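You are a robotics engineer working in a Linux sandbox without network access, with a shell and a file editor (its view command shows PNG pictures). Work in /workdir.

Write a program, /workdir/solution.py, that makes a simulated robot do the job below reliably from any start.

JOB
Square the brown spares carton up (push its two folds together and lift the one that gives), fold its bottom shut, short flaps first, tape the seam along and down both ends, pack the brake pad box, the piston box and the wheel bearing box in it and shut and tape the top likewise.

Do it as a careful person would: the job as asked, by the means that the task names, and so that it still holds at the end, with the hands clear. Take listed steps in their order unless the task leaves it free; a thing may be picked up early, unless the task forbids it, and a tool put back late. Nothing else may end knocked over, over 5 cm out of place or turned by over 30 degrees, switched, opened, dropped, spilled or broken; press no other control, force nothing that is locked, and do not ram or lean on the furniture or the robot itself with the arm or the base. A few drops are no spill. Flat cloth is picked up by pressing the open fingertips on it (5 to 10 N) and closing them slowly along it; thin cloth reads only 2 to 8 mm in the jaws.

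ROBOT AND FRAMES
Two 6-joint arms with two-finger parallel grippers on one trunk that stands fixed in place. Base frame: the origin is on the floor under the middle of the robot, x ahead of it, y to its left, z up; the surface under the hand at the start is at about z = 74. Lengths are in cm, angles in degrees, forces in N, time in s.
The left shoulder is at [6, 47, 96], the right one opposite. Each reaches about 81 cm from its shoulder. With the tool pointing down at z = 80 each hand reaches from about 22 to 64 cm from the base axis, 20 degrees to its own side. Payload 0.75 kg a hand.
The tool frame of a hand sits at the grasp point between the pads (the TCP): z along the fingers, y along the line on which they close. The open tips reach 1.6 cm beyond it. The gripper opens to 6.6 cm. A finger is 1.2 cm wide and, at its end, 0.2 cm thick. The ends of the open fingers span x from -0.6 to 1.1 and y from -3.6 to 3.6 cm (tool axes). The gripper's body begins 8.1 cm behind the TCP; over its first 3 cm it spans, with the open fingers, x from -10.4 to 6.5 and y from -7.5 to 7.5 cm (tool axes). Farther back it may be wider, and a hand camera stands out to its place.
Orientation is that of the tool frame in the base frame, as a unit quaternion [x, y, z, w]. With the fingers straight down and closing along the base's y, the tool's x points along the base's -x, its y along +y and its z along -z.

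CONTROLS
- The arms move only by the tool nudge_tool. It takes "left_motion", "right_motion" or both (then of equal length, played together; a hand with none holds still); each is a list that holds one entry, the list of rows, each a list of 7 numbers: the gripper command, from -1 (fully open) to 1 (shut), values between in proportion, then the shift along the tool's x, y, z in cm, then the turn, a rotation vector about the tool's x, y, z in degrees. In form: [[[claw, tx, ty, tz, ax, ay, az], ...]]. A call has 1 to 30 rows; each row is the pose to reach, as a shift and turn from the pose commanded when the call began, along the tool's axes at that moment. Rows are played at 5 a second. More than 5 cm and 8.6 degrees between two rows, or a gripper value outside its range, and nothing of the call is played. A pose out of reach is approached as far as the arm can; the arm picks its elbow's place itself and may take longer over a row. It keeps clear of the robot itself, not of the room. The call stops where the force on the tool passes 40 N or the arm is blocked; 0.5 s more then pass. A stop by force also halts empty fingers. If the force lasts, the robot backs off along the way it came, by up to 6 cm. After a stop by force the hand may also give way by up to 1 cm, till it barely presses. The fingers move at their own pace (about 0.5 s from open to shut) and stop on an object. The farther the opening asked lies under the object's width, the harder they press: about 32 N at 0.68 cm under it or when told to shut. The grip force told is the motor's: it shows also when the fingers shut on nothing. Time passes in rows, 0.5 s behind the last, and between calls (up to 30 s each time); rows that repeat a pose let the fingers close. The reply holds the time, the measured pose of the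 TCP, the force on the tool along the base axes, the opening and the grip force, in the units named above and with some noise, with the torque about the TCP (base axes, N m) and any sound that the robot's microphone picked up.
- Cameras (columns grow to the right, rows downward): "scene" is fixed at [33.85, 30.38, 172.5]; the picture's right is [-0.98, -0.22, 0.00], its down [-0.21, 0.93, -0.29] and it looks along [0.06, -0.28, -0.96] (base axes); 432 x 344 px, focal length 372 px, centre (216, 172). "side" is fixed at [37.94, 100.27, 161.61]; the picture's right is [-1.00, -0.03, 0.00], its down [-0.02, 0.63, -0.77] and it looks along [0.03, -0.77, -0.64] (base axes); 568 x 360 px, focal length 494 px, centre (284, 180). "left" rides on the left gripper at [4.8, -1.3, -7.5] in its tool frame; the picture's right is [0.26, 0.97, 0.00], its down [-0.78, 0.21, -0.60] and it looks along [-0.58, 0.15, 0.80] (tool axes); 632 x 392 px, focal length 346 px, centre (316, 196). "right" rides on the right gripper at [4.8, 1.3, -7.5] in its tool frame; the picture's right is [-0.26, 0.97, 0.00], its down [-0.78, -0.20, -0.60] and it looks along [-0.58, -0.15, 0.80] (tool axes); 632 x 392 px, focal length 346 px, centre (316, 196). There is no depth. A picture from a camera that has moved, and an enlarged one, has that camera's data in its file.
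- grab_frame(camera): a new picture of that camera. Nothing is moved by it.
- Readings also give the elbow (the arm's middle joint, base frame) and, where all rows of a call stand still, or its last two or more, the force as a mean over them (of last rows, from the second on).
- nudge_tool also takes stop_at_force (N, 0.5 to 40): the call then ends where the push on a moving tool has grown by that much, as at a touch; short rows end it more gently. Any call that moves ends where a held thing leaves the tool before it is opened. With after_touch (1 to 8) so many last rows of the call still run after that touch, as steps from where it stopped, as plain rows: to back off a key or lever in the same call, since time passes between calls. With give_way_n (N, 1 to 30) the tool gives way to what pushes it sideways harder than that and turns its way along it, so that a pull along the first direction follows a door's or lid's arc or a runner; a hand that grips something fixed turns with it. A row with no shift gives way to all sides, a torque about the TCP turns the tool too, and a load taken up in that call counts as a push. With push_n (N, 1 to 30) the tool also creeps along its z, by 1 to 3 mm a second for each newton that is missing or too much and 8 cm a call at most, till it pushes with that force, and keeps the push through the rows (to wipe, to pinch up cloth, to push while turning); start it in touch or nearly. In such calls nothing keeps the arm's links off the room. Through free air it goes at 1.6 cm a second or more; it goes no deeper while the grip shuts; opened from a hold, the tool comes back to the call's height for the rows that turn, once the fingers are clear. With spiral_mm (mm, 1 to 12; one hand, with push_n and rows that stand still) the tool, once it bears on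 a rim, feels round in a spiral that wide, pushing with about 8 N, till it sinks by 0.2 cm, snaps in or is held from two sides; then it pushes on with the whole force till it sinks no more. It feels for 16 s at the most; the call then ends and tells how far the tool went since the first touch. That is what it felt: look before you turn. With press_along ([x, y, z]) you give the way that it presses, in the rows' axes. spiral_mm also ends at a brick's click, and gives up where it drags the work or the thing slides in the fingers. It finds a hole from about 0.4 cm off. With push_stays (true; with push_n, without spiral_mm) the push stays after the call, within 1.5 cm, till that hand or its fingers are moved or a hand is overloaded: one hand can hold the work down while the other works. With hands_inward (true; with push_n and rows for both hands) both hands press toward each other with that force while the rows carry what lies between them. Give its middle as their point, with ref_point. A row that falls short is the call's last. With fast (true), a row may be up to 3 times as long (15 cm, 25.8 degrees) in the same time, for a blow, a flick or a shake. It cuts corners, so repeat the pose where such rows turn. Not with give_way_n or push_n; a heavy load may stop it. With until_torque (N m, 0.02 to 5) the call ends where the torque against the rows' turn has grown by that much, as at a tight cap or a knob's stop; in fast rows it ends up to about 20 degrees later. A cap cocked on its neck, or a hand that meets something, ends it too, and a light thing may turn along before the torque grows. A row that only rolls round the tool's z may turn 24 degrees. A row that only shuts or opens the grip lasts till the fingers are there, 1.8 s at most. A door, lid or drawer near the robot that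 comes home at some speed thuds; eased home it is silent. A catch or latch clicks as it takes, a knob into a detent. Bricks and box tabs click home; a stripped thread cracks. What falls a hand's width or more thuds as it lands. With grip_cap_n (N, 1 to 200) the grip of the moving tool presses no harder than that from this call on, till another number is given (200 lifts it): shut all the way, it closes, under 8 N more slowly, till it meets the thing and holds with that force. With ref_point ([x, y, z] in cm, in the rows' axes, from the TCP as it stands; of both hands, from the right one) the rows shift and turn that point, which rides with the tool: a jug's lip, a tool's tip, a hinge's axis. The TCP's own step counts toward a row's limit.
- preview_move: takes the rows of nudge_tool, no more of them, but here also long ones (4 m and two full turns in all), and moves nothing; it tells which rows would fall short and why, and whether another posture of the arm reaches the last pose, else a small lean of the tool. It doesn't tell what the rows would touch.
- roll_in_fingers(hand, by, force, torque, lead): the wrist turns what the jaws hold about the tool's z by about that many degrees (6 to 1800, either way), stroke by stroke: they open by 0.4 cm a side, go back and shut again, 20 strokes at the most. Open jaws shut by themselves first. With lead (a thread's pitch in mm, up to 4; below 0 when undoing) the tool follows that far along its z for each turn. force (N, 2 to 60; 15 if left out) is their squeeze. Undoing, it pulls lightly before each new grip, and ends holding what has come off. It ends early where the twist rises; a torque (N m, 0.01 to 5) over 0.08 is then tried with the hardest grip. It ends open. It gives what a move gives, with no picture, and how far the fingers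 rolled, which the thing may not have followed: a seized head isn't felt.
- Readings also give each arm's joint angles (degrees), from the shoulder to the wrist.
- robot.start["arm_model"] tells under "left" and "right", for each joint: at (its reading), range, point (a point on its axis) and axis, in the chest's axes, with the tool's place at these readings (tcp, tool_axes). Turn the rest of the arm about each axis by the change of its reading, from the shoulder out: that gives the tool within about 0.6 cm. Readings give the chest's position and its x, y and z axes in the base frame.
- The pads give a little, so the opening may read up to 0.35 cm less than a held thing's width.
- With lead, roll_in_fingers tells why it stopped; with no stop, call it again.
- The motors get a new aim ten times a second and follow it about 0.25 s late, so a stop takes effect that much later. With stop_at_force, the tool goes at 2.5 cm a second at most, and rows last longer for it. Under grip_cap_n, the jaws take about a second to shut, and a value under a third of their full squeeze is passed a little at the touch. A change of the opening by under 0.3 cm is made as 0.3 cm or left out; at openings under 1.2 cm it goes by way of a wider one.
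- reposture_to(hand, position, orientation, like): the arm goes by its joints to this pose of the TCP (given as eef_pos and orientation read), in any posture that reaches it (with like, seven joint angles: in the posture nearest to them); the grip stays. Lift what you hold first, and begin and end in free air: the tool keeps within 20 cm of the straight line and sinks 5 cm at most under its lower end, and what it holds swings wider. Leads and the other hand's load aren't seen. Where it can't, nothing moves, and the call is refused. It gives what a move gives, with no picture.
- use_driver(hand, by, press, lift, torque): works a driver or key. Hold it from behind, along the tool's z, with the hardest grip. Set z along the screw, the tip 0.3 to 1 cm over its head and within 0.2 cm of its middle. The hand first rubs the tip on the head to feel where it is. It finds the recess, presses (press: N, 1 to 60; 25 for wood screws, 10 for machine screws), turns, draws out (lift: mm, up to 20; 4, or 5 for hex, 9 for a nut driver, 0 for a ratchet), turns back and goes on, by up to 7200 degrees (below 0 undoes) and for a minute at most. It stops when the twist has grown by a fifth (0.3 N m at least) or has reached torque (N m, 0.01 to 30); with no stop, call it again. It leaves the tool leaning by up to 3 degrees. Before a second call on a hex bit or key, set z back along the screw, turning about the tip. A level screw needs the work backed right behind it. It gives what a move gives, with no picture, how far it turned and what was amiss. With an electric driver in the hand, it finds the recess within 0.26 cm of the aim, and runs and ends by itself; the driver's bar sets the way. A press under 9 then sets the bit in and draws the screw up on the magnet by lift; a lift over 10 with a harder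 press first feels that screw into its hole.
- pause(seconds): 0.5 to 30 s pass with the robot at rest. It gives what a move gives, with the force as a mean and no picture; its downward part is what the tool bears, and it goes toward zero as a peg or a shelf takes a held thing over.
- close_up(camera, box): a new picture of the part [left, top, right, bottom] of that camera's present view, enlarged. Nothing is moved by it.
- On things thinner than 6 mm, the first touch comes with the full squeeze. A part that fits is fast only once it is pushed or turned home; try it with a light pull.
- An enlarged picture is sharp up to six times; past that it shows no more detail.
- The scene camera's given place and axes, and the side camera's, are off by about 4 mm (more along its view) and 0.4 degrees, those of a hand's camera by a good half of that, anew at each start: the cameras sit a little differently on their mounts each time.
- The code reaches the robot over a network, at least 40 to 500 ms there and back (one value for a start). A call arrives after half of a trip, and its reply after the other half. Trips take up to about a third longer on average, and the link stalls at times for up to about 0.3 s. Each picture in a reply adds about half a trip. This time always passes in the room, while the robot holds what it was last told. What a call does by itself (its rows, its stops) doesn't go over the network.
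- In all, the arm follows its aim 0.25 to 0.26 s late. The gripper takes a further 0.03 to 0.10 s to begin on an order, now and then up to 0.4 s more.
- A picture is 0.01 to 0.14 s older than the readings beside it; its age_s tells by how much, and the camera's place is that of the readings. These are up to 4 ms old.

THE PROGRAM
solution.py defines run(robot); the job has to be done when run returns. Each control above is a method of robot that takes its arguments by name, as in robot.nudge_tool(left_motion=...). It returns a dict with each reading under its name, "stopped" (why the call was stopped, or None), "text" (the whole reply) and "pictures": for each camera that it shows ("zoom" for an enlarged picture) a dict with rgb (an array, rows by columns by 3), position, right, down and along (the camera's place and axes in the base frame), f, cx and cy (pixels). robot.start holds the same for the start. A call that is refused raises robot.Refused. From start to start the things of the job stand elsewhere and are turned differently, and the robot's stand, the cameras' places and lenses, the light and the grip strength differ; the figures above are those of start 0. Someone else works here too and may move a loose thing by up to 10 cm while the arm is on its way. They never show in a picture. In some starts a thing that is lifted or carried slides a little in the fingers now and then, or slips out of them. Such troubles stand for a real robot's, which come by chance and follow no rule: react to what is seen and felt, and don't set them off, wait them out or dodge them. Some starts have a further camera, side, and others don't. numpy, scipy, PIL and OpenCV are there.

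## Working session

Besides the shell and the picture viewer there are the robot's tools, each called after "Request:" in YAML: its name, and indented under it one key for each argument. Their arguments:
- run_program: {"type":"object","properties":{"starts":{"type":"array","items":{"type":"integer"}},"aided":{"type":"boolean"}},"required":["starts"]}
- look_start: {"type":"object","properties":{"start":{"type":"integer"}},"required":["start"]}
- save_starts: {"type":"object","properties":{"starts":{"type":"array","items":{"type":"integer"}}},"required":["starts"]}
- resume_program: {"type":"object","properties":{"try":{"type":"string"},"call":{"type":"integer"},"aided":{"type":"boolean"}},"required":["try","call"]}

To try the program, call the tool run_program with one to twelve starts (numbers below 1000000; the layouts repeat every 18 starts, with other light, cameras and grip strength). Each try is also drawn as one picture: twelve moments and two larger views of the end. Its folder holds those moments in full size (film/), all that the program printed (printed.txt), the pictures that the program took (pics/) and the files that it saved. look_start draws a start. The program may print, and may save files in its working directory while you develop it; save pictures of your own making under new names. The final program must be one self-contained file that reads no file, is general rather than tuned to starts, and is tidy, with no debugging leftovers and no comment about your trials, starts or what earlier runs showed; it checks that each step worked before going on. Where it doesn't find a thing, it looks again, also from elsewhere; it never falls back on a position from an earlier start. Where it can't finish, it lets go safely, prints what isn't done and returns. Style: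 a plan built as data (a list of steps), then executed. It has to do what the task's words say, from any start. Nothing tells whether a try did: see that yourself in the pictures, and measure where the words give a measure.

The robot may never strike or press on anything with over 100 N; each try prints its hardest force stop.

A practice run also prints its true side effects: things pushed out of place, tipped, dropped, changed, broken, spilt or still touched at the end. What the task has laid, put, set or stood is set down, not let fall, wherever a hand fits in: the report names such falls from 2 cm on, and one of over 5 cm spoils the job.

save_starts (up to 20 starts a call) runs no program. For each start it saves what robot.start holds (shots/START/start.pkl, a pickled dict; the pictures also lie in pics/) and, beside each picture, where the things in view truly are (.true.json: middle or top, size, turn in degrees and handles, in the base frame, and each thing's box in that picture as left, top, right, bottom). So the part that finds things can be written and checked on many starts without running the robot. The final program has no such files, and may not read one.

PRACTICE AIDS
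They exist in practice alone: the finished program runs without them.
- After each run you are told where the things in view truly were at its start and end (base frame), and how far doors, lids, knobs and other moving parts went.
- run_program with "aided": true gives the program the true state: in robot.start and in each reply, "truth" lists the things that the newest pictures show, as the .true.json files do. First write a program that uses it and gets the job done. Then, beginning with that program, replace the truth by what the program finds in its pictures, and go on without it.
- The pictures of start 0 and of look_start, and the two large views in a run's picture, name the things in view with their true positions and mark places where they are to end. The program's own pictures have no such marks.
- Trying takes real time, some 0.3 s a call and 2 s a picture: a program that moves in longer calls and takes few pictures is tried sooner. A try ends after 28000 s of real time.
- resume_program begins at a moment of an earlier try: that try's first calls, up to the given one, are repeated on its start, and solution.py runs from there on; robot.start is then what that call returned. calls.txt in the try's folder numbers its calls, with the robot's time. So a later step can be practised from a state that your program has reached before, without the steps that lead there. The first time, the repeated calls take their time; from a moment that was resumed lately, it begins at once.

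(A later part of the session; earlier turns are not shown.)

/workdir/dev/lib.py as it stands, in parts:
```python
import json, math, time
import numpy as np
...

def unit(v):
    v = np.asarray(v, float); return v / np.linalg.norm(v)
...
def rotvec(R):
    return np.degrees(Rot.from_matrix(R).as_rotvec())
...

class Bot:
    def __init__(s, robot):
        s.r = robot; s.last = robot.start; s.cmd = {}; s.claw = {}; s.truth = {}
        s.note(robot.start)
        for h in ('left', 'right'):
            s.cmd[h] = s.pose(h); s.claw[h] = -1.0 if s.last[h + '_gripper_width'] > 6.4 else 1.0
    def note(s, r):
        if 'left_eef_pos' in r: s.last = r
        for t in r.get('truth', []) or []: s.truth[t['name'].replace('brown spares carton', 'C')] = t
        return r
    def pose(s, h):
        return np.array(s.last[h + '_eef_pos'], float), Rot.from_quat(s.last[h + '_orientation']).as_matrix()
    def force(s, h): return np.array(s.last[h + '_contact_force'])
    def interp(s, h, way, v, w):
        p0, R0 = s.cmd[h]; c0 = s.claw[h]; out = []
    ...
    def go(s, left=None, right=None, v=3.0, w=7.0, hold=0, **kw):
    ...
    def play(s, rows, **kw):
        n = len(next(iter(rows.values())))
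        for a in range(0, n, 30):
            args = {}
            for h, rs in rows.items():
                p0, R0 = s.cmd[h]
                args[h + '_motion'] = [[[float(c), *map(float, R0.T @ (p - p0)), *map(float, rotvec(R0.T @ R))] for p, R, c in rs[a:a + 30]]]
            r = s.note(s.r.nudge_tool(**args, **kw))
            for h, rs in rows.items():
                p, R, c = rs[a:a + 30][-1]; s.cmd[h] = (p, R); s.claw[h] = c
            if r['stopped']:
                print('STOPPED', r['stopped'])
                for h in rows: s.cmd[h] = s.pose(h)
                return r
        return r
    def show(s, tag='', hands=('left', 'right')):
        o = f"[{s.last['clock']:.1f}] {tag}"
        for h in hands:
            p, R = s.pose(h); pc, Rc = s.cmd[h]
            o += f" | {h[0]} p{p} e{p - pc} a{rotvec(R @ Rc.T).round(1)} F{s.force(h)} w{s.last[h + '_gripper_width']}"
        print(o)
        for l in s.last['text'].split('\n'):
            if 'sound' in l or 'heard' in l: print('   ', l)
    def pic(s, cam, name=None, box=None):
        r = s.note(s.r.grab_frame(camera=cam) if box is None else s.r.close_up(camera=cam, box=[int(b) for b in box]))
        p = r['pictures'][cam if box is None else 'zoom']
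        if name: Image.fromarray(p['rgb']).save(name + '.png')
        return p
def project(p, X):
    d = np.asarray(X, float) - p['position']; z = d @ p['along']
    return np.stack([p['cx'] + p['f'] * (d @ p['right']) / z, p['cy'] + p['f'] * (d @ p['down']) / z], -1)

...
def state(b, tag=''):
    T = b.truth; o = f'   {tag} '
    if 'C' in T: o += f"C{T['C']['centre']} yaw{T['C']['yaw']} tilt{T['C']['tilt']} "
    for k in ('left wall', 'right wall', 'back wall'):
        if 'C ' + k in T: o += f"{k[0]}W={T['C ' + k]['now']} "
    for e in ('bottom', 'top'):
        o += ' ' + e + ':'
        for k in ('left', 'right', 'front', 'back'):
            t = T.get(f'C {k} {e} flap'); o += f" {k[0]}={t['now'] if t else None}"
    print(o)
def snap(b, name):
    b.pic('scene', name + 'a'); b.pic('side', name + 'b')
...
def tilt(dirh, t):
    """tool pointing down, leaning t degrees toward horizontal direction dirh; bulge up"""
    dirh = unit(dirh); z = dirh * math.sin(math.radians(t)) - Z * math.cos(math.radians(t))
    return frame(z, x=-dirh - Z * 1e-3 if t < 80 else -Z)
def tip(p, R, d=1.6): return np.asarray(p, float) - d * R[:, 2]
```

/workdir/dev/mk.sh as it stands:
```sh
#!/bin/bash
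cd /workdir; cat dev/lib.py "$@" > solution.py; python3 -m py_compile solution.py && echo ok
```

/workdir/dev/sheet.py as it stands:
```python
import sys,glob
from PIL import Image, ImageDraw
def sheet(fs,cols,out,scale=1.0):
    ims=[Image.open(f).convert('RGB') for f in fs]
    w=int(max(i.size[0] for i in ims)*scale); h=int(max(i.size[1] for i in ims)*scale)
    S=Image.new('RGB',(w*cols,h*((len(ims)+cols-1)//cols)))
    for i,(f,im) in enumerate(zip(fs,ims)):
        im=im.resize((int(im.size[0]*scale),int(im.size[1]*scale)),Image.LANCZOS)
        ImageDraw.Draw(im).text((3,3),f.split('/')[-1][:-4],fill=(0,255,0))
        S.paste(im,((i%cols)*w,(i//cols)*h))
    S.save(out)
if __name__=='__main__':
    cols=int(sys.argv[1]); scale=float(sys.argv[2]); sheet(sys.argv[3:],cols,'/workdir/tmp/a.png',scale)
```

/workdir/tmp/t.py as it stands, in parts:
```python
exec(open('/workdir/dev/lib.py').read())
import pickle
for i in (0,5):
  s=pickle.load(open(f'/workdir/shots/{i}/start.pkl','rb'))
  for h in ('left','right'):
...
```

```bash
cd /workdir; head -12 runs/006_start0/printed.txt; python3 dev/sheet.py 3 0.9 runs/006_start0/s[01]*.png
```

```text
[(array([  32.96,   50.6 ,   82.34,   64.95,   43.59, -110.28]), 19.404440077476238), (array([  32.96,   50.6 ,   82.34, -115.05,  -43.59,   69.72]), 19.404440077476238)] [(array([  -3.94,   35.16,  119.43,   67.58,   49.89, -145.87]), 29.125334502190043), (array([  -3.94,   35.16,  119.43, -112.42,  -49.89,   34.13]), 34.83925677884356)]
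[4.1]  | l p[45.69  6.24 81.87] e[-0.15 -0.04  0.04] a[ 0.3 -0.1  0. ] F[-5.   2.5  2.1] w6.59 | r p[ 42.   -34.98  81.97] e[-0.2   0.34  0.14] a[ 0.8  0.  -0.2] F[-5.1 -0.5  2. ] w6.59
[8.2]  | l p[45.63  6.22 76.07] e[-0.21 -0.06  0.24] a[ 0.1  0.1 -0.1] F[-3.4  2.2  1.8] w6.59 | r p[ 43.37 -34.46  78.22] e[1.17 0.86 2.39] a[ 1.8 -4.1  1.3] F[-7.1 -0.1 35.4] w6.59
    C[44.7, -6.8, 74.2] yaw-95.0 tilt0 lW=2.0 bW=178.0  bottom: l=0.0 r=None f=0.0 b=0.0 top: l=0.0 r=None f=0.0 b=0.0
STOPPED stopped in row 2 (right hand): the force on the tool passed its limit at 40 N (the readings are from after the stop); the commanded pose is now the measured one
[12.0]  | l p[45.7   6.12 75.98] e[0. 0. 0.] a[0. 0. 0.] F[ 3.4 -1.7 -1.4] w6.59 | r p[ 43.42 -34.4   78.28] e[0. 0. 0.] a[0. 0. 0.] F[0.3 0.3 1.8] w6.59
    C[44.7, -6.8, 74.2] yaw-95.0 tilt0 lW=2.0 rW=2.0 bW=178.0  bottom: l=0.0 r=-0.0 f=0.0 b=0.0 top: l=0.0 r=-0.0 f=0.0 b=0.0
STOPPED stopped in row 10 (right hand): the force on the tool passed its limit at 41 N (the readings are from after the stop); the commanded pose is now the measured one
[14.8]  | l p[45.67  6.15 75.96] e[-0.03  0.03 -0.02] a[ 0.1  0.  -0.1] F[ 0.5 -0.7 -0.6] w6.59 | r p[ 43.95 -33.47  77.93] e[0. 0. 0.] a[0. 0. 0.] F[ 0.  -1.   2.2] w6.59
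    C[44.7, -6.8, 74.2] yaw-95.0 tilt0 lW=2.0 rW=2.0 bW=178.0  bottom: l=0.0 r=-0.0 f=0.0 b=0.0 top: l=0.0 r=-0.0 f=0.0 b=0.0
[17.8] 10 | l p[45.67  6.16 75.96] e[-0.03  0.04 -0.02] a[ 0.1  0.  -0.1] F[ 0.6  0.7 -0.4] w6.59 | r p[ 42.57 -32.28  77.62] e[ 0.09 -0.16 -0.24] a[ 0.1 -0.3  0.2] F[ 4.3  0.4 -0.1] w6.59
    C[44.7, -6.8, 74.2] yaw-95.0 tilt0 lW=2.0 rW=2.0 bW=178.0  bottom: l=0.0 r=-0.0 f=0.0 b=0.0 top: l=0.0 r=-0.0 f=0.0 b=0.0
```

View /workdir/tmp/a.png

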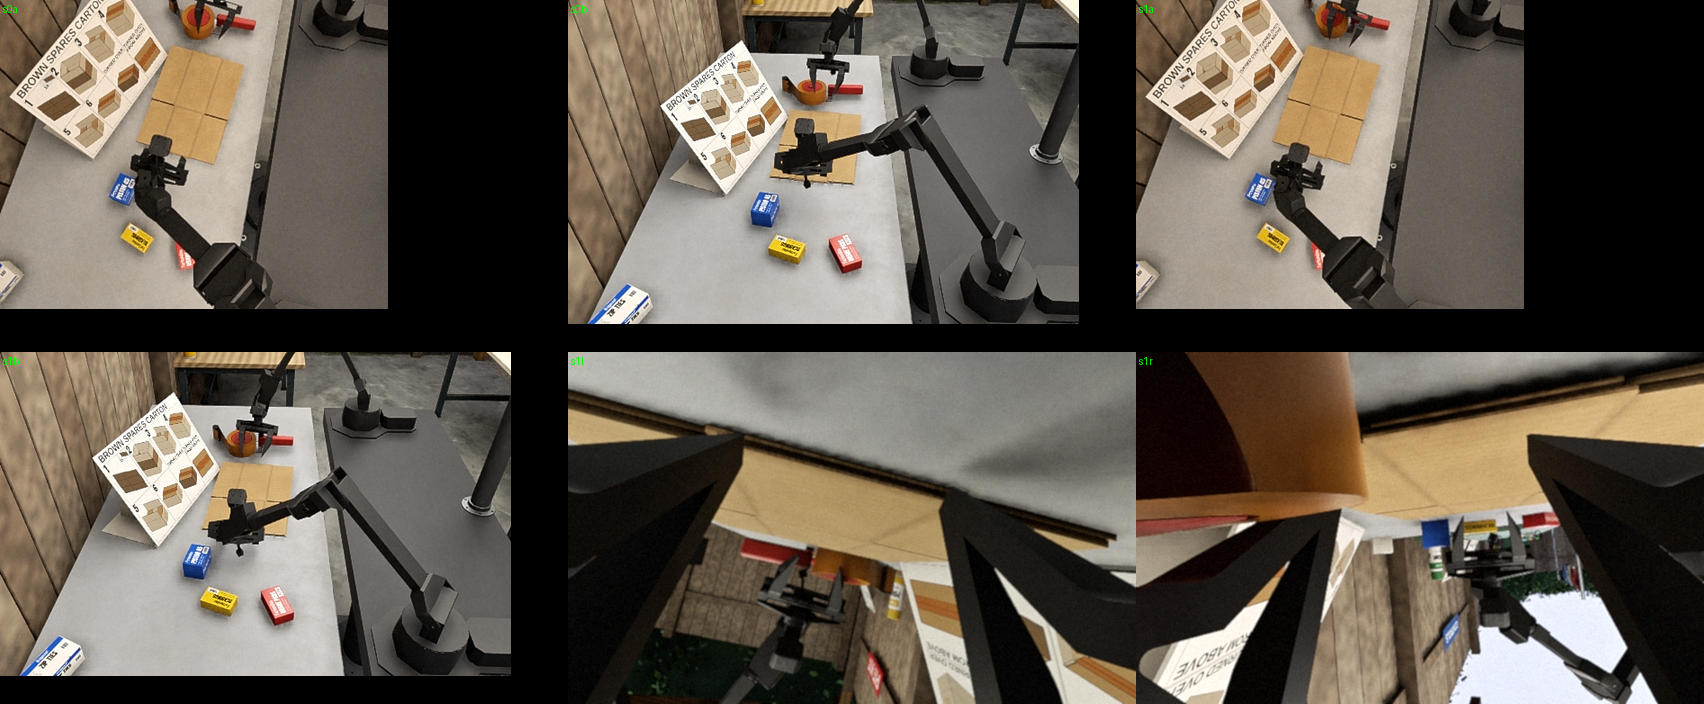

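```bash
cd /workdir; cat > tmp/ortho.py <<'EOF'
exec(open('/workdir/dev/lib.py').read())
import pickle,cv2
def ortho(P,z=74,res=2.6):
    xs=np.arange(95,10,-1/res); ys=np.arange(55,-85,-1/res)
    X,Y=np.meshgrid(xs,ys,indexing='ij'); uv=project(P,np.stack([X,Y,np.full_like(X,z)],-1)).astype(np.float32)
    d=(np.stack([X,Y,np.full_like(X,z)],-1)-P['position'])@P['along']; uv[d<5]=-100
    return cv2.remap(P['rgb'],uv[...,0]-.5,uv[...,1]-.5,cv2.INTER_LINEAR)
ims=[]
for i in range(18):
    s=pickle.load(open(f'/workdir/shots/{i}/start.pkl','rb'))
    c=sorted(('scene','side'),key=lambda c:s['pictures'][c]['along'][2])
    a=ortho(s['pictures'][c[0]]); b=ortho(s['pictures'][c[1]]); m=a.max(-1)<45; a[m]=b[m]
    for x in range(20,95,10): cv2.line(a,(0,int((95-x)*2.6)),(8 if x!=60 and x!=30 else 400,int((95-x)*2.6)),(0,255,0),1)
    for y in range(-80,55,20): cv2.line(a,(int((55-y)*2.6),0),(int((55-y)*2.6),8 if y not in(0,-40) else 300),(0,255,0),1)
    cv2.putText(a,str(i),(10,25),0,0.7,(255,0,255),2); ims.append(a)
ims+=[ims[0]*0]*2
Image.fromarray(np.vstack([np.hstack(ims[r*4:r*4+4]) for r in range(5)])).save('/workdir/tmp/a.png')
EOF
python3 tmp/ortho.py
```

```text
(no output)
```

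View /workdir/tmp/a.png

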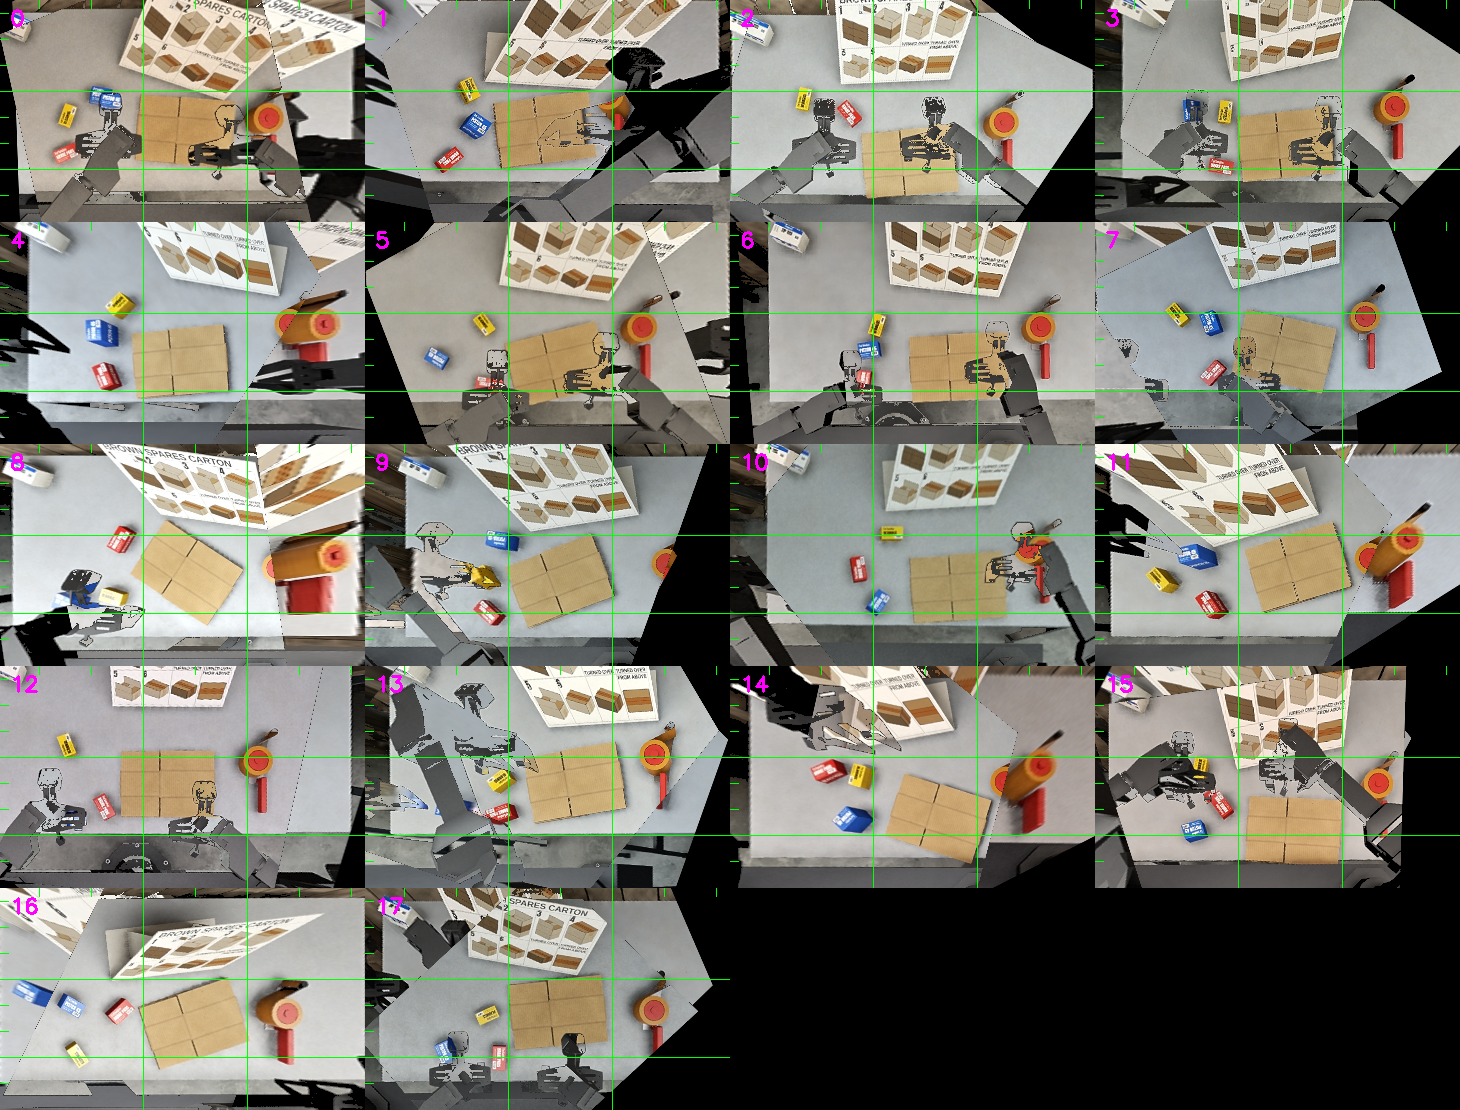

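```bash
cd /workdir; python3 - <<'EOF'
s=open('dev/lib.py').read()
s=s.replace("""                for h in rows: s.cmd[h] = s.pose(h)
                return r""","""                for h in rows: s.cmd[h] = s.pose(h)
                return r
            if 'short' in r['text'] or 'reach' in r['text']: print('TEXT', [l for l in r['text'].split('\\n') if 'short' in l or 'reach' in l])""")
s+='''
def cframe(b):
    T=b.truth['C']; c=np.array(T['centre']); c[2]=74; y=math.radians(T['yaw'])
    eL=np.array([math.cos(y),math.sin(y),0]); return c,eL,np.cross(Z,eL)
'''
open('dev/lib.py','w').write(s)
EOF
cat > dev/e04.py <<'EOF'
def run(robot):
    b=Bot(robot); c,eL,eH=cframe(b)
    # drag
    R=tilt([1,1,0],15); m=c+7.5*eL
    p=tip(m+4*Z,R)
    b.go(right=[(p,R)],left=[([36,30,105],None)],hold=1); b.show()
    r=b.go(right=[(p-5*Z,R)],v=0.4,stop_at_force=5); b.show(); state(b)
    p=b.pose('right')[0]
    b.go(right=[(p+[-3,8,-0.5],R)],v=1,hold=2); b.show(); state(b)
    b.go(right=[(p+[-3,8,8],R)],hold=0); b.show(); state(b); snap(b,'s0')
    c,eL,eH=cframe(b)
    A=c-10.5*eL; B=c+10.5*eL; C=B+15*eL
    RL=tilt(eL,45); RR=tilt(-eL,45)
    pl=tip(A-1.5*eL+0.5*Z,RL); pr=tip(C+2*eL+0.5*Z,RR)
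    b.go(left=[(pl+6*Z,RL)],right=[(pr+6*Z,RR)],hold=2); b.show()
    b.go(left=[(pl,RL)],right=[(pr,RR)],v=1,hold=3); b.show(); state(b); snap(b,'s1')
    b.pic('left','s1l'); b.pic('right','s1r')
    b.go(left=[(pl+1.5*eL,RL)],right=[(pr-2*eL,RR)],v=0.5,hold=3); b.show(); state(b)
    b.go(right=[(pr-3*eL,RR)],v=0.5,hold=3); b.show(); state(b); snap(b,'s2')
    for a in (10,20,30,45,60,75,90,100):
        r=math.radians(a); q=B+14*(math.cos(r)*eL+math.sin(r)*Z)+0.3*Z
        b.go(right=[(tip(q,RR),RR)],v=1,hold=2); b.show(str(a)); state(b)
        if a in (20,45,100): snap(b,f's3_{a:03d}')
    b.go(right=[(tip(q+10*eL,RR),RR)],v=1,hold=2); b.show(); state(b)
    b.note(robot.pause(seconds=5)); state(b); snap(b,'s4')
    print('.'*4000)
EOF
dev/mk.sh dev/e04.py
```

```text
ok
```

Request:
run_program:
  starts: [0]
  aided: true

```text
start 0: the program ran to its end; ended at 58 s after 34 calls; force stops 0; side effects: none; picture: runs/007_start0/film.png
truly, at the start (base frame, cm): brown spares carton middle [44.7, -6.8, 74.2], turned -95.0 degrees; brake pad box middle [35.7, 30.8, 75.5], turned -66.0 degrees; brown spares carton inside top [40.2, -6.5, 81.8], turned -95.0 degrees; piston box middle [56.8, 17.9, 76.6], turned -100.0 degrees; wheel bearing box middle [49.8, 30.1, 75.4], turned -20.0 degrees; brown spares carton left bottom flap middle [36.5, -3.1, 74.8], turned to 0.0 degrees (shut 90.0, open 0.0); brown spares carton front bottom flap middle [35.8, -6.1, 74.2], turned to 0.0 degrees (shut 90.0, open 0.0); brown spares carton left wall middle [44.9, -3.8, 74.8], turned to 2.0 degrees (shut 90.0, open 0.0); brown spares carton back bottom flap middle [34.5, -21.0, 75.1], turned to 0.0 degrees (shut 90.0, open 0.0); brown spares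 carton back wall middle [43.3, -21.8, 75.1], turned to 178.0 degrees (shut 90.0, open 0.0); brown spares carton left top flap middle [53.4, -4.6, 74.8], turned to 0.0 degrees (shut 90.0, open 0.0); brown spares carton front top flap middle [53.5, -7.6, 74.2], turned to 0.0 degrees (shut 90.0, open 0.0); brown spares carton back top flap middle [52.2, -22.6, 75.1], turned to 0.0 degrees (shut 90.0, open 0.0); leaflet middle [71.5, -12.5, 87.3], turned -109.0 degrees
truly, at the end (base frame, cm): brown spares carton middle [44.4, -5.6, 74.2], turned -95.0 degrees; brake pad box middle [35.7, 30.8, 75.5], turned -66.0 degrees; brown spares carton inside top [39.9, -5.3, 81.8], turned -95.0 degrees; piston box middle [56.8, 17.9, 76.6], turned -100.0 degrees; wheel bearing box middle [49.8, 30.1, 75.4], turned -20.0 degrees; brown spares carton left wall middle [44.6, -2.6, 74.8], turned to 2.0 degrees (shut 90.0, open 0.0); brown spares carton left top flap middle [53.1, -3.3, 74.8], turned to 0.0 degrees (shut 90.0, open 0.0); brown spares carton left bottom flap middle [36.2, -2.0, 74.8], turned to 0.0 degrees (shut 90.0, open 0.0); brown spares carton front top flap middle [53.2, -6.3, 74.2], turned to 0.0 degrees (shut 90.0, open 0.0); brown spares carton front bottom flap middle [35.5, -4.9, 74.2], turned to 0.0 degrees (shut 90.0, open 0.0); brown spares carton back wall middle [43.2, -20.6, 75.1], turned to 178.0 degrees (shut 90.0, open 0.0); brown spares carton back top flap middle [52.1, -21.3, 75.1], turned to 0.0 degrees (shut 90.0, open 0.0); brown spares carton back bottom flap middle [34.3, -19.9, 75.1], turned to 0.0 degrees (shut 90.0, open 0.0); red tape gun middle [45.3, -43.8, 76.9], turned -2.0 degrees; leaflet middle [71.5, -12.5, 87.3], turned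 -109.0 degrees
truly, parts that move: brown spares carton left bottom flap turns from 90 (shut) to 0 (open) degrees: 0 at the start, 0 to 0 on the way, 0 at the end; brown spares carton front bottom flap turns from 90 (shut) to 0 (open) degrees: 0 at the start, 0 to 0 on the way, 0 at the end; brown spares carton left wall turns from 90 (shut) to 0 (open) degrees: 2 at the start, 2 to 2 on the way, 2 at the end; brown spares carton back bottom flap turns from 90 (shut) to 0 (open) degrees: 0 at the start, 0 to 0 on the way, 0 at the end; brown spares carton back wall turns from 90 (shut) to 0 (open) degrees: 178 at the start, 178 to 178 on the way, 178 at the end; brown spares carton left top flap turns from 90 (shut) to 0 (open) degrees: 0 at the start, 0 to 0 on the way, 0 at the end; brown spares carton front top flap turns from 90 (shut) to 0 (open) degrees: 0 at the start, 0 to 0 on the way, 0 at the end; brown spares carton back top flap turns from 90 (shut) to 0 (open) degrees: 0 at the start, 0 to 0 on the way, 0 at the end
......................................................................................................................................................................................................................................................................................................................................................................................................................................................................................................................................................................................................................................................................................................................................................................................................................................................................................................................................................................................................................................................................................................................................................................................................................................................................................................................................................................................................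.............................................................................................................................................................................................................................................................................................................................................................................................................................................................................................................................................................................................................................................................................................................................................................................................................................................................................................................................................................................................................................................................................................................................................................................................
```

```bash
cd /workdir; head -18 runs/007_start0/printed.txt | cut -c1-230
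```

```text
[2.7]  | l p[ 36.18  29.83 104.67] e[ 0.18 -0.17 -0.33] a[0.  0.7 0.1] F[ 3.2 -2.4  2. ] w6.59 | r p[ 43.81 -14.17  80.22] e[0.06 0.39 0.67] a[ 0.5 -0.3 -0.1] F[0.7 1.  2.1] w6.59
STOPPED stopped in row 11 (right hand): the force on the tool changed by as much as was asked; the commanded pose now lies on the row's line, as far along as the tool got
[5.7]  | l p[ 36.14  29.86 104.66] e[ 0.14 -0.14 -0.34] a[0.  0.7 0.1] F[-2.1  0.2 -1.2] w6.59 | r p[ 43.93 -14.08  77.04] e[0. 0. 0.] a[0. 0. 0.] F[0.5 0.4 1.7] w6.59
    C[44.7, -6.8, 74.2] yaw-95.0 tilt0 lW=2.0 bW=178.0  bottom: l=0.0 r=None f=0.0 b=0.0 top: l=0.0 r=None f=0.0 b=0.0
[8.8]  | l p[ 36.12  29.86 104.71] e[ 0.12 -0.14 -0.29] a[0.1 0.9 0.1] F[-2.   0.8 -1.5] w6.59 | r p[41.23 -6.46 77.07] e[ 0.3  -0.38  0.53] a[ 0.  -0.3 -0.3] F[-2.6 -4.6  3. ] w6.59
    C[44.5, -5.6, 74.2] yaw-95.0 tilt0 lW=2.0 bW=178.0  bottom: l=0.0 r=None f=0.0 b=0.0 top: l=0.0 r=None f=0.0 b=0.0
[10.3]  | l p[ 36.13  29.85 104.71] e[ 0.13 -0.15 -0.29] a[0.1 0.9 0.1] F[ 0.1 -0.1  0.6] w6.59 | r p[40.81 -6.51 83.7 ] e[-0.12 -0.43 -1.34] a[-1.4  0.9 -0.4] F[ 0.5  0.  -2.9] w6.59
    C[44.4, -5.6, 74.2] yaw-95.0 tilt0 lW=2.0 bW=178.0  bottom: l=0.0 r=None f=0.0 b=0.0 top: l=0.0 r=None f=0.0 b=0.0
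[15.9]  | l p[45.21  7.39 81.3 ] e[-0.33 -0.09 -0.33] a[0.3 0.6 0.1] F[-3.8  1.7  1.4] w6.59 | r p[ 41.66 -33.9   81.93] e[-0.24  0.22  0.3 ] a[ 0.2  0.1 -0.1] F[-2.8  0.4  0.5] w6.59
[18.6]  | l p[45.21  7.36 75.42] e[-0.33 -0.12 -0.21] a[ 0.3  0.6 -0.2] F[-3.4  2.4  2.9] w6.59 | r p[ 42.91 -33.55  77.89] e[1.01 0.57 2.26] a[ 1.2 -3.7  1. ] F[-7.8 -1.4 35.5] w6.59
    C[44.4, -5.6, 74.2] yaw-95.0 tilt0 lW=2.0 bW=178.0  bottom: l=0.0 r=None f=0.0 b=0.0 top: l=0.0 r=None f=0.0 b=0.0
[24.1]  | l p[45.07  5.9  75.76] e[-0.34 -0.09  0.13] a[-0.   0.3 -0.3] F[-4.1  1.9  2.5] w6.59 | r p[ 42.89 -31.68  77.95] e[0.81 0.45 2.32] a[ 1.4 -3.7  1.4] F[-0.9 -0.7  0.3] w6.59
    C[44.4, -5.6, 74.2] yaw-95.0 tilt0 lW=2.0 rW=2.0 bW=178.0  bottom: l=0.0 r=-0.0 f=0.0 b=0.0 top: l=0.0 r=-0.0 f=0.0 b=0.0
[26.0]  | l p[45.09  5.88 75.75] e[-0.32 -0.11  0.12] a[-0.   0.3 -0.3] F[-2.8  2.6  2.4] w6.59 | r p[ 42.88 -30.73  77.93] e[0.71 0.4  2.3 ] a[ 1.4 -3.7  1.4] F[-1.3 -0.6  0.6] w6.59
    C[44.4, -5.6, 74.2] yaw-95.0 tilt0 lW=2.0 rW=2.0 bW=178.0  bottom: l=0.0 r=-0.0 f=0.0 b=0.0 top: l=0.0 r=-0.0 f=0.0 b=0.0
[29.2] 10 | l p[45.12  5.86 75.75] e[-0.29 -0.13  0.12] a[ 0.1  0.3 -0.3] F[-2.8  2.7  1. ] w6.59 | r p[ 43.05 -30.55  79.76] e[0.87 0.37 1.9 ] a[ 1.2 -3.4  0.9] F[ 3.9 -0.2 -3.8] w6.59
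    C[44.4, -5.6, 74.2] yaw-95.0 tilt0 lW=2.0 rW=2.0 bW=178.0  bottom: l=0.0 r=-0.0 f=0.0 b=0.0 top: l=0.0 r=-0.0 f=0.0 b=0.0
[31.2] 20 | l p[45.15  5.86 75.73] e[-0.26 -0.13  0.1 ] a[ 0.1  0.3 -0.3] F[-1.4  0.9  0.9] w6.59 | r p[ 42.92 -30.    82.11] e[0.68 0.29 1.89] a[ 1.1 -3.5  0.8] F[ 3.5  0.7 -3.7] w6.59
```

```bash
cd /workdir; python3 - <<'EOF'
s=open('dev/lib.py').read()
s=s.replace("def unit(v):","""_LOG = open('log.txt', 'w')
def print(*a): _LOG.write(' '.join(str(x) for x in a) + '\\n'); _LOG.flush()
def unit(v):""",1)
s=s.replace("""        if 'left_eef_pos' in r: s.last = r
""","""        if 'left_eef_pos' in r: s.last = r
        ex = [l for l in r['text'].split('\\n') if l.split(':')[0] not in r and 'cx and cy' not in l and l.strip()]
        ex += [f'{k}={r[k]}' for k in r if not k.startswith(('left_', 'right_', 'chest', 'left joints', 'right joints')) and k not in ('stopped', 'text', 'clock', 'truth', 'pictures', 'arm_model')]
        if ex: print('   >>', ex)
""")
s=s.replace("""                print('STOPPED', r['stopped'])
""","")
s=s.replace("""            if 'short' in r['text'] or 'reach' in r['text']: print('TEXT', [l for l in r['text'].split('\\n') if 'short' in l or 'reach' in l])""","")
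s=s.replace("""        for l in s.last['text'].split('\\n'):
            if 'sound' in l or 'heard' in l: print('   ', l)
""","")
open('dev/lib.py','w').write(s)
e=open('dev/e04.py').read()
e=e.replace("""    r=b.go(right=[(p-5*Z,R)],v=0.4,stop_at_force=5); b.show(); state(b)
    p=b.pose('right')[0]
    b.go(right=[(p+[-3,8,-0.5],R)],v=1,hold=2); b.show(); state(b)
""","""    r=b.go(right=[(p-5*Z,R)],v=0.4,stop_at_force=8); b.show(); state(b)
    p=b.pose('right')[0]
    b.go(right=[(p+[0,0,-1.0],R)],v=1,hold=2); b.show(); state(b)
    b.go(right=[(p+[-3,9,-1.2],R)],v=1,hold=2); b.show(); state(b)
""").replace("[-3,8,8]","[-3,9,8]").replace("    print('.'*4000)\n","")
open('dev/e04.py','w').write(e)
EOF
dev/mk.sh dev/e04.py
```

```text
ok
```

Request:
run_program:
  starts: [0]
  aided: true

```text
start 0: the program ran to its end; ended at 60 s after 35 calls; force stops 0; side effects: spares carton left is still touched; picture: runs/008_start0/film.png
truly, at the start (base frame, cm): brown spares carton middle [44.7, -6.8, 74.2], turned -95.0 degrees; brake pad box middle [35.7, 30.8, 75.5], turned -66.0 degrees; brown spares carton inside top [40.2, -6.5, 81.8], turned -95.0 degrees; piston box middle [56.8, 17.9, 76.6], turned -100.0 degrees; wheel bearing box middle [49.8, 30.1, 75.4], turned -20.0 degrees; brown spares carton left bottom flap middle [36.5, -3.1, 74.8], turned to 0.0 degrees (shut 90.0, open 0.0); brown spares carton front bottom flap middle [35.8, -6.1, 74.2], turned to 0.0 degrees (shut 90.0, open 0.0); brown spares carton left wall middle [44.9, -3.8, 74.8], turned to 2.0 degrees (shut 90.0, open 0.0); brown spares carton back bottom flap middle [34.5, -21.0, 75.1], turned to 0.0 degrees (shut 90.0, open 0.0); brown spares carton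 back wall middle [43.3, -21.8, 75.1], turned to 178.0 degrees (shut 90.0, open 0.0); brown spares carton left top flap middle [53.4, -4.6, 74.8], turned to 0.0 degrees (shut 90.0, open 0.0); brown spares carton front top flap middle [53.5, -7.6, 74.2], turned to 0.0 degrees (shut 90.0, open 0.0); brown spares carton back top flap middle [52.2, -22.6, 75.1], turned to 0.0 degrees (shut 90.0, open 0.0); leaflet middle [71.5, -12.5, 87.3], turned -109.0 degrees
truly, at the end (base frame, cm): brown spares carton middle [42.9, 0.9, 74.2], turned -93.0 degrees; brake pad box middle [35.7, 30.8, 75.5], turned -66.0 degrees; brown spares carton inside top [38.5, 1.2, 81.8], turned -93.0 degrees; piston box middle [56.8, 17.9, 76.6], turned -100.0 degrees; wheel bearing box middle [49.8, 30.1, 75.4], turned -20.0 degrees; brown spares carton left wall middle [43.1, 3.9, 74.8], turned to 2.0 degrees (shut 90.0, open 0.0); brown spares carton left top flap middle [51.6, 3.5, 74.8], turned to 0.0 degrees (shut 90.0, open 0.0); brown spares carton left bottom flap middle [34.6, 4.4, 74.8], turned to 0.0 degrees (shut 90.0, open 0.0); brown spares carton front top flap middle [51.8, 0.4, 74.2], turned to 0.0 degrees (shut 90.0, open 0.0); brown spares carton front bottom flap middle [34.0, 1.4, 74.2], turned to 0.0 degrees (shut 90.0, open 0.0); brown spares carton back wall middle [42.1, -14.0, 75.1], turned to 178.0 degrees (shut 90.0, open 0.0); brown spares carton back top flap middle [50.9, -14.5, 75.1], turned to -0.0 degrees (shut 90.0, open 0.0); brown spares carton back bottom flap middle [33.2, -13.5, 75.1], turned to 0.0 degrees (shut 90.0, open 0.0); red tape gun middle [44.4, -43.5, 76.9], turned 0.0 degrees; leaflet middle [71.5, -12.5, 87.3], turned -109.0 degrees
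truly, parts that move: brown spares carton left bottom flap turns from 90 (shut) to 0 (open) degrees: 0 at the start, 0 to 0 on the way, 0 at the end; brown spares carton front bottom flap turns from 90 (shut) to 0 (open) degrees: 0 at the start, 0 to 0 on the way, 0 at the end; brown spares carton left wall turns from 90 (shut) to 0 (open) degrees: 2 at the start, 2 to 2 on the way, 2 at the end; brown spares carton back bottom flap turns from 90 (shut) to 0 (open) degrees: 0 at the start, 0 to 0 on the way, 0 at the end; brown spares carton back wall turns from 90 (shut) to 0 (open) degrees: 178 at the start, 178 to 178 on the way, 178 at the end; brown spares carton left top flap turns from 90 (shut) to 0 (open) degrees: 0 at the start, 0 to 0 on the way, 0 at the end; brown spares carton front top flap turns from 90 (shut) to 0 (open) degrees: 0 at the start, 0 to 0 on the way, 0 at the end; brown spares carton back top flap turns from 90 (shut) to 0 (open) degrees: 0 at the start, 0 to 0 on the way, -0 at the end
```

```bash
cd /workdir; head -30 runs/008_start0/log.txt | cut -c1-200;  python3 dev/sheet.py 3 0.9 runs/008_start0/s[12]*.png
```

```text
[2.7]  | l p[ 36.17  29.86 104.67] e[ 0.17 -0.14 -0.33] a[0.  0.7 0.1] F[ 3.2 -2.4  2. ] w6.59 | r p[ 43.85 -14.18  80.22] e[0.1  0.38 0.67] a[ 0.6 -0.2 -0.2] F[0.9 1.1 2.1] w6.59
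   >> ["stopped in row 11 (right hand)=the force on the tool changed by as much as was asked; the commanded pose now lies on the row's line, as far along as the tool got"]
[5.9]  | l p[ 36.13  29.89 104.66] e[ 0.13 -0.11 -0.34] a[0.  0.7 0.1] F[-2.2  0.2 -1.2] w6.59 | r p[ 44.04 -14.03  77.05] e[0. 0. 0.] a[0. 0. 0.] F[-0.8 -0.8  2. ] w6.59
    C[44.8, -6.7, 74.2] yaw-95.0 tilt0 lW=2.0 bW=178.0  bottom: l=0.0 r=None f=0.0 b=0.0 top: l=0.0 r=None f=0.0 b=0.0
[7.3]  | l p[ 36.1   29.89 104.69] e[ 0.1  -0.11 -0.31] a[0.1 0.9 0.1] F[-2.2  0.9 -1.7] w6.59 | r p[ 44.12 -13.97  77.03] e[0.08 0.06 0.98] a[ 0.6 -0.5 -0.1] F[-6.3 -5.5 11.8] w6.59
    C[44.8, -6.7, 74.2] yaw-95.0 tilt0 lW=2.0 bW=178.0  bottom: l=0.0 r=None f=0.0 b=0.0 top: l=0.0 r=None f=0.0 b=0.0
[10.6]  | l p[ 36.11  29.89 104.7 ] e[ 0.11 -0.11 -0.3 ] a[0.1 0.9 0.1] F[ 0.1 -0.1  0.6] w6.59 | r p[42.7  -6.03 77.03] e[ 1.66 -1.    1.18] a[ 0.5 -1.  -0.9] F[-2.  -6.6 10.4] w6.59
    C[43.2, 0.7, 74.2] yaw-92.0 tilt0 lW=2.0 bW=178.0  bottom: l=0.0 r=None f=0.0 b=0.0 top: l=0.0 r=None f=0.0 b=-0.0
[12.3]  | l p[ 36.11  29.88 104.7 ] e[ 0.11 -0.12 -0.3 ] a[0.1 0.9 0.1] F[-0.4 -0.2 -0.2] w6.59 | r p[40.62 -5.52 83.48] e[-0.42 -0.49 -1.57] a[-1.4  1.1 -0.1] F[ 0.5  0.1 -2.8] w6.59
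    C[42.7, 0.8, 74.2] yaw-93.0 tilt0 lW=2.0 bW=178.0  bottom: l=0.0 r=None f=0.0 b=0.0 top: l=0.0 r=None f=0.0 b=-0.0
   >> ['taken=']
   >> ['taken=']
[17.9]  | l p[43.15 13.81 81.26] e[-0.24 -0.1  -0.37] a[0.3 0.3 0. ] F[-3.7  1.2  2.9] w6.59 | r p[ 41.26 -27.61  82.17] e[0.06 0.18 0.54] a[ 0.4 -0.3 -0.3] F[-0.5  0.9  1.9] w6.59
[20.6]  | l p[43.05 13.77 75.36] e[-0.34 -0.14 -0.27] a[ 0.2  0.6 -0. ] F[-2.2  1.9  1.9] w6.59 | r p[ 40.88 -27.6   76.07] e[-0.32  0.19  0.44] a[0.3 0.2 0.2] F[-2.1 -0.2  2.3] w6.59
    C[42.7, 0.8, 74.2] yaw-93.0 tilt0 lW=2.0 bW=178.0  bottom: l=0.0 r=None f=0.0 b=0.0 top: l=0.0 r=None f=0.0 b=-0.0
   >> ['taken=']
   >> ['taken=']
   >> ['taken=']
   >> ['taken=']
[25.8]  | l p[43.21 12.41 75.44] e[-0.1  -0.01 -0.19] a[ 0.1  0.7 -0.1] F[-2.4  2.4  3. ] w6.59 | r p[ 41.08 -25.77  76.07] e[-0.23  0.02  0.44] a[0.4 0.1 0.2] F[-2.5 -2.   3. ] w6.59
    C[42.7, 0.8, 74.2] yaw-93.0 tilt0 lW=2.0 rW=2.0 bW=178.0  bottom: l=0.0 r=-0.0 f=0.0 b=0.0 top: l=0.0 r=-0.0 f=0.0 b=-0.0
[27.9]  | l p[43.39 12.54 75.45] e[ 0.08  0.12 -0.18] a[0.1 0.6 0.3] F[-1.7  3.5  2.5] w6.59 | r p[ 41.34 -25.26  76.01] e[-0.02 -0.46  0.38] a[ 0.3  0.1 -0.2] F[-4.1 -4.7  4. ] w6.59
    C[42.9, 1.0, 74.2] yaw-93.0 tilt0 lW=2.0 rW=2.0 bW=178.0  bottom: l=0.0 r=-0.0 f=0.0 b=0.0 top: l=0.0 r=-0.0 f=0.0 b=-0.0
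   >> ['taken=']
   >> ['taken=']
[31.1] 10 | l p[43.44 12.58 75.44] e[ 0.13  0.16 -0.19] a[0.1 0.6 0.3] F[-1.2  2.6  2.4] w6.59 | r p[ 41.28 -24.61  77.48] e[-0.09 -0.03 -0.38] a[-0.1  0.6 -0.2] F[ 2.9  1.2 -4.2] w6.59
    C[42.9, 1.1, 74.2] yaw-93.0 tilt0 lW=2.0 rW=2.0 bW=178.0  bottom: l=0.0 r=-0.0 f=0.0 b=0.0 top: l=0.0 r=-0.0 f=0.0 b=-0.0
[33.0] 20 | l p[43.44 12.55 75.44] e[ 0.13  0.13 -0.19] a[0.1 0.5 0.4] F[-1.4  1.6  2.5] w6.59 | r p[ 41.3  -24.01  79.81] e[-0.1  -0.06 -0.41] a[-0.1  0.8 -0.2] F[ 3.6  1.8 -4.6] w6.59
    C[42.9, 1.0, 74.2] yaw-93.0 tilt0 lW=2.0 rW=2.0 bW=178.0  bottom: l=0.0 r=-0.0 f=0.0 b=0.0 top: l=0.0 r=-0.0 f=0.0 b=-0.0
   >> ['taken=']
```

View /workdir/tmp/a.png

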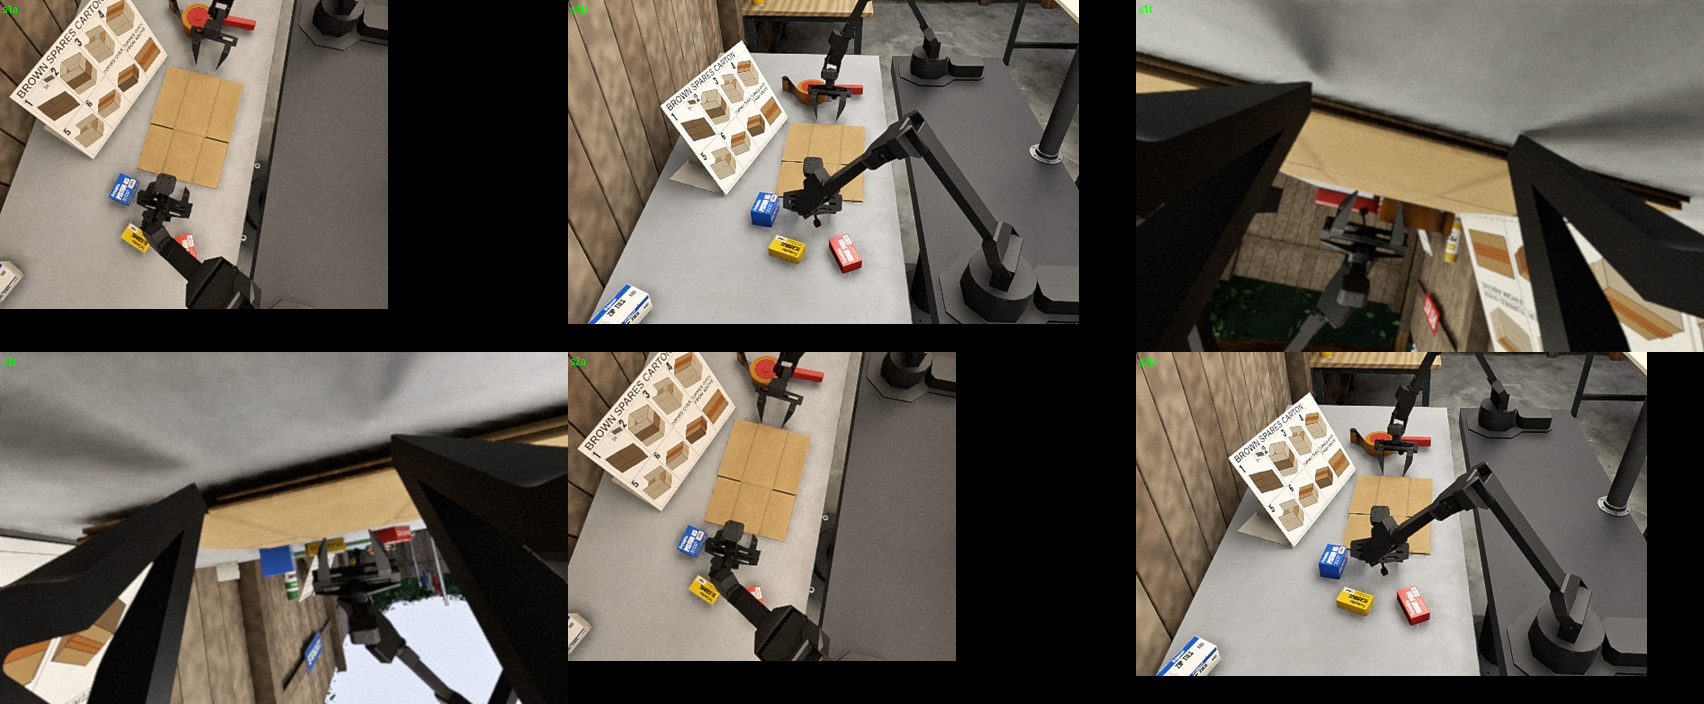

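```bash
cd /workdir; python3 - <<'EOF'
s=open('dev/lib.py').read()
s=s.replace("import json, math, time","import json, math, time, pickle, glob, os")
s=s.replace("""s.claw[h] = -1.0 if s.last[h + '_gripper_width'] > 6.4 else 1.0
""","""s.claw[h] = -1.0 if s.last[h + '_gripper_width'] > 6.4 else 1.0
        s.hist = {}; s.mem = {}
        if FROM:
            s.hist = pickle.load(open(f'/workdir/runs/{FROM}/state.pkl', 'rb')); t = robot.start['clock']
            k = min(s.hist, key=lambda x: abs(x - t)); s.cmd, s.claw, tr, s.mem = pickle.loads(s.hist[k]); s.truth = {**tr, **s.truth}
            s.hist = {a: v for a, v in s.hist.items() if a <= k}; print('resumed', t, k)
    def save(s):
        s.hist[s.last['clock']] = pickle.dumps((s.cmd, s.claw, s.truth, s.mem)); pickle.dump(s.hist, open('state.pkl', 'wb'))
""")
s=s.replace("class Bot:","FROM = None\nclass Bot:")
s=s.replace("""                for h in rows: s.cmd[h] = s.pose(h)
                return r
""","""                for h in rows: s.cmd[h] = s.pose(h)
                s.save(); return r
            s.save()
""")
s=s.replace("'pictures', 'arm_model')","'pictures', 'arm_model', 'taken')")
s=s.replace("""        o = f"[{s.last['clock']:.1f}] {tag}\"""","""        o = f"[{s.last['clock']:.1f}] {tag}\"""")
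s=s.replace("""            o += f" | {h[0]} p{p} e{p - pc} a{rotvec(R @ Rc.T).round(1)} F{s.force(h)} w{s.last[h + '_gripper_width']}\"""",
"""            o += f" | {h[0]} p{fm(p)} e{fm(p - pc)} a{np.linalg.norm(rotvec(R @ Rc.T)):.1f} F{fm(s.last.get(h + '_mean force', s.force(h)), 0)} w{s.last[h + '_gripper_width']}\"""")
s=s.replace("def unit(v):","def fm(v, n=1): return '(' + ' '.join(f'{x:.{n}f}' for x in np.ravel(v)) + ')'\ndef unit(v):",1)
s=s.replace("""    if 'C' in T: o += f"C{T['C']['centre']} yaw{T['C']['yaw']} tilt{T['C']['tilt']} \"""","""    if 'C' in T: o += f"C{fm(T['C']['centre'])} y{T['C']['yaw']:.0f} t{T['C']['tilt']} \"""")
s=s.replace("""    for k in ('left wall', 'right wall', 'back wall'):
        if 'C ' + k in T: o += f"{k[0]}W={T['C ' + k]['now']} \"""","""    o += 'W' + fm([T['C ' + k]['now'] for k in ('left wall', 'right wall') if 'C ' + k in T], 0)""")
s=s.replace("""        o += ' ' + e + ':'
        for k in ('left', 'right', 'front', 'back'):
            t = T.get(f'C {k} {e} flap'); o += f" {k[0]}={t['now'] if t else None}\"""","""        o += ' ' + e[:3] + 'lrfb' + fm([T.get(f'C {k} {e} flap', {'now': np.nan})['now'] for k in ('left', 'right', 'front', 'back')], 0)""")
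open('dev/lib.py','w').write(s)
EOF
cat > dev/e05.py <<'EOF'
def drag0(b):
    c,eL,eH=cframe(b)
    R=tilt([1,1,0],15); m=c+7.5*eL
    p=tip(m+4*Z,R)
    b.go(right=[(p,R)],left=[([36,30,105],None)],hold=1)
    r=b.go(right=[(p-5*Z,R)],v=0.4,stop_at_force=8)
    p=b.pose('right')[0]
    b.go(right=[(p+[0,0,-1.0],R),(p+[-3,8,-1.2],R)],v=1,hold=2)
    b.go(right=[(p+[-3,8,8],R)],hold=0); b.pic('side'); b.pic('right'); b.show(); state(b)
def run(robot):
    b=Bot(robot); drag0(b)
    c,eL,eH=cframe(b)
    A=c-10.5*eL; B=c+10.5*eL; C=B+15*eL
    RL=tilt(eL,48); RR=tilt(-eL,5)
    pl=tip(A-1.5*eL+0.7*Z,RL); pr=tip(C+2.5*eL+0.0*Z,RR)
    b.go(left=[(pl+6*Z,RL)],right=[(pr+6*Z,RR)],hold=2); b.show()
    b.go(left=[(pl,RL)],right=[(pr,RR)],v=1,hold=3); b.show(); state(b)
    b.go(left=[(pl+1.5*eL,RL)],right=[(pr-2*eL,RR)],v=0.5,hold=3); b.show(); state(b)
    b.go(right=[(pr-3.2*eL,RR)],v=0.5,hold=3); b.show(); state(b); snap(b,'s2')
    for a in (5,10,20,30,45,60,75,90,100):
        r=math.radians(a); q=B+14.3*(math.cos(r)*eL+math.sin(r)*Z)-0.2*Z
        b.go(right=[(tip(q,RR),RR)],v=1,hold=2); b.show(str(a)); state(b)
        if a in (20,45,100): snap(b,f's3_{a:03d}')
    b.go(right=[(tip(q+10*eL,RR),RR)],v=1,hold=2); b.show(); state(b)
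    b.note(robot.pause(seconds=5)); state(b); snap(b,'s4')
EOF
dev/mk.sh dev/e05.py
```

```text
ok
```

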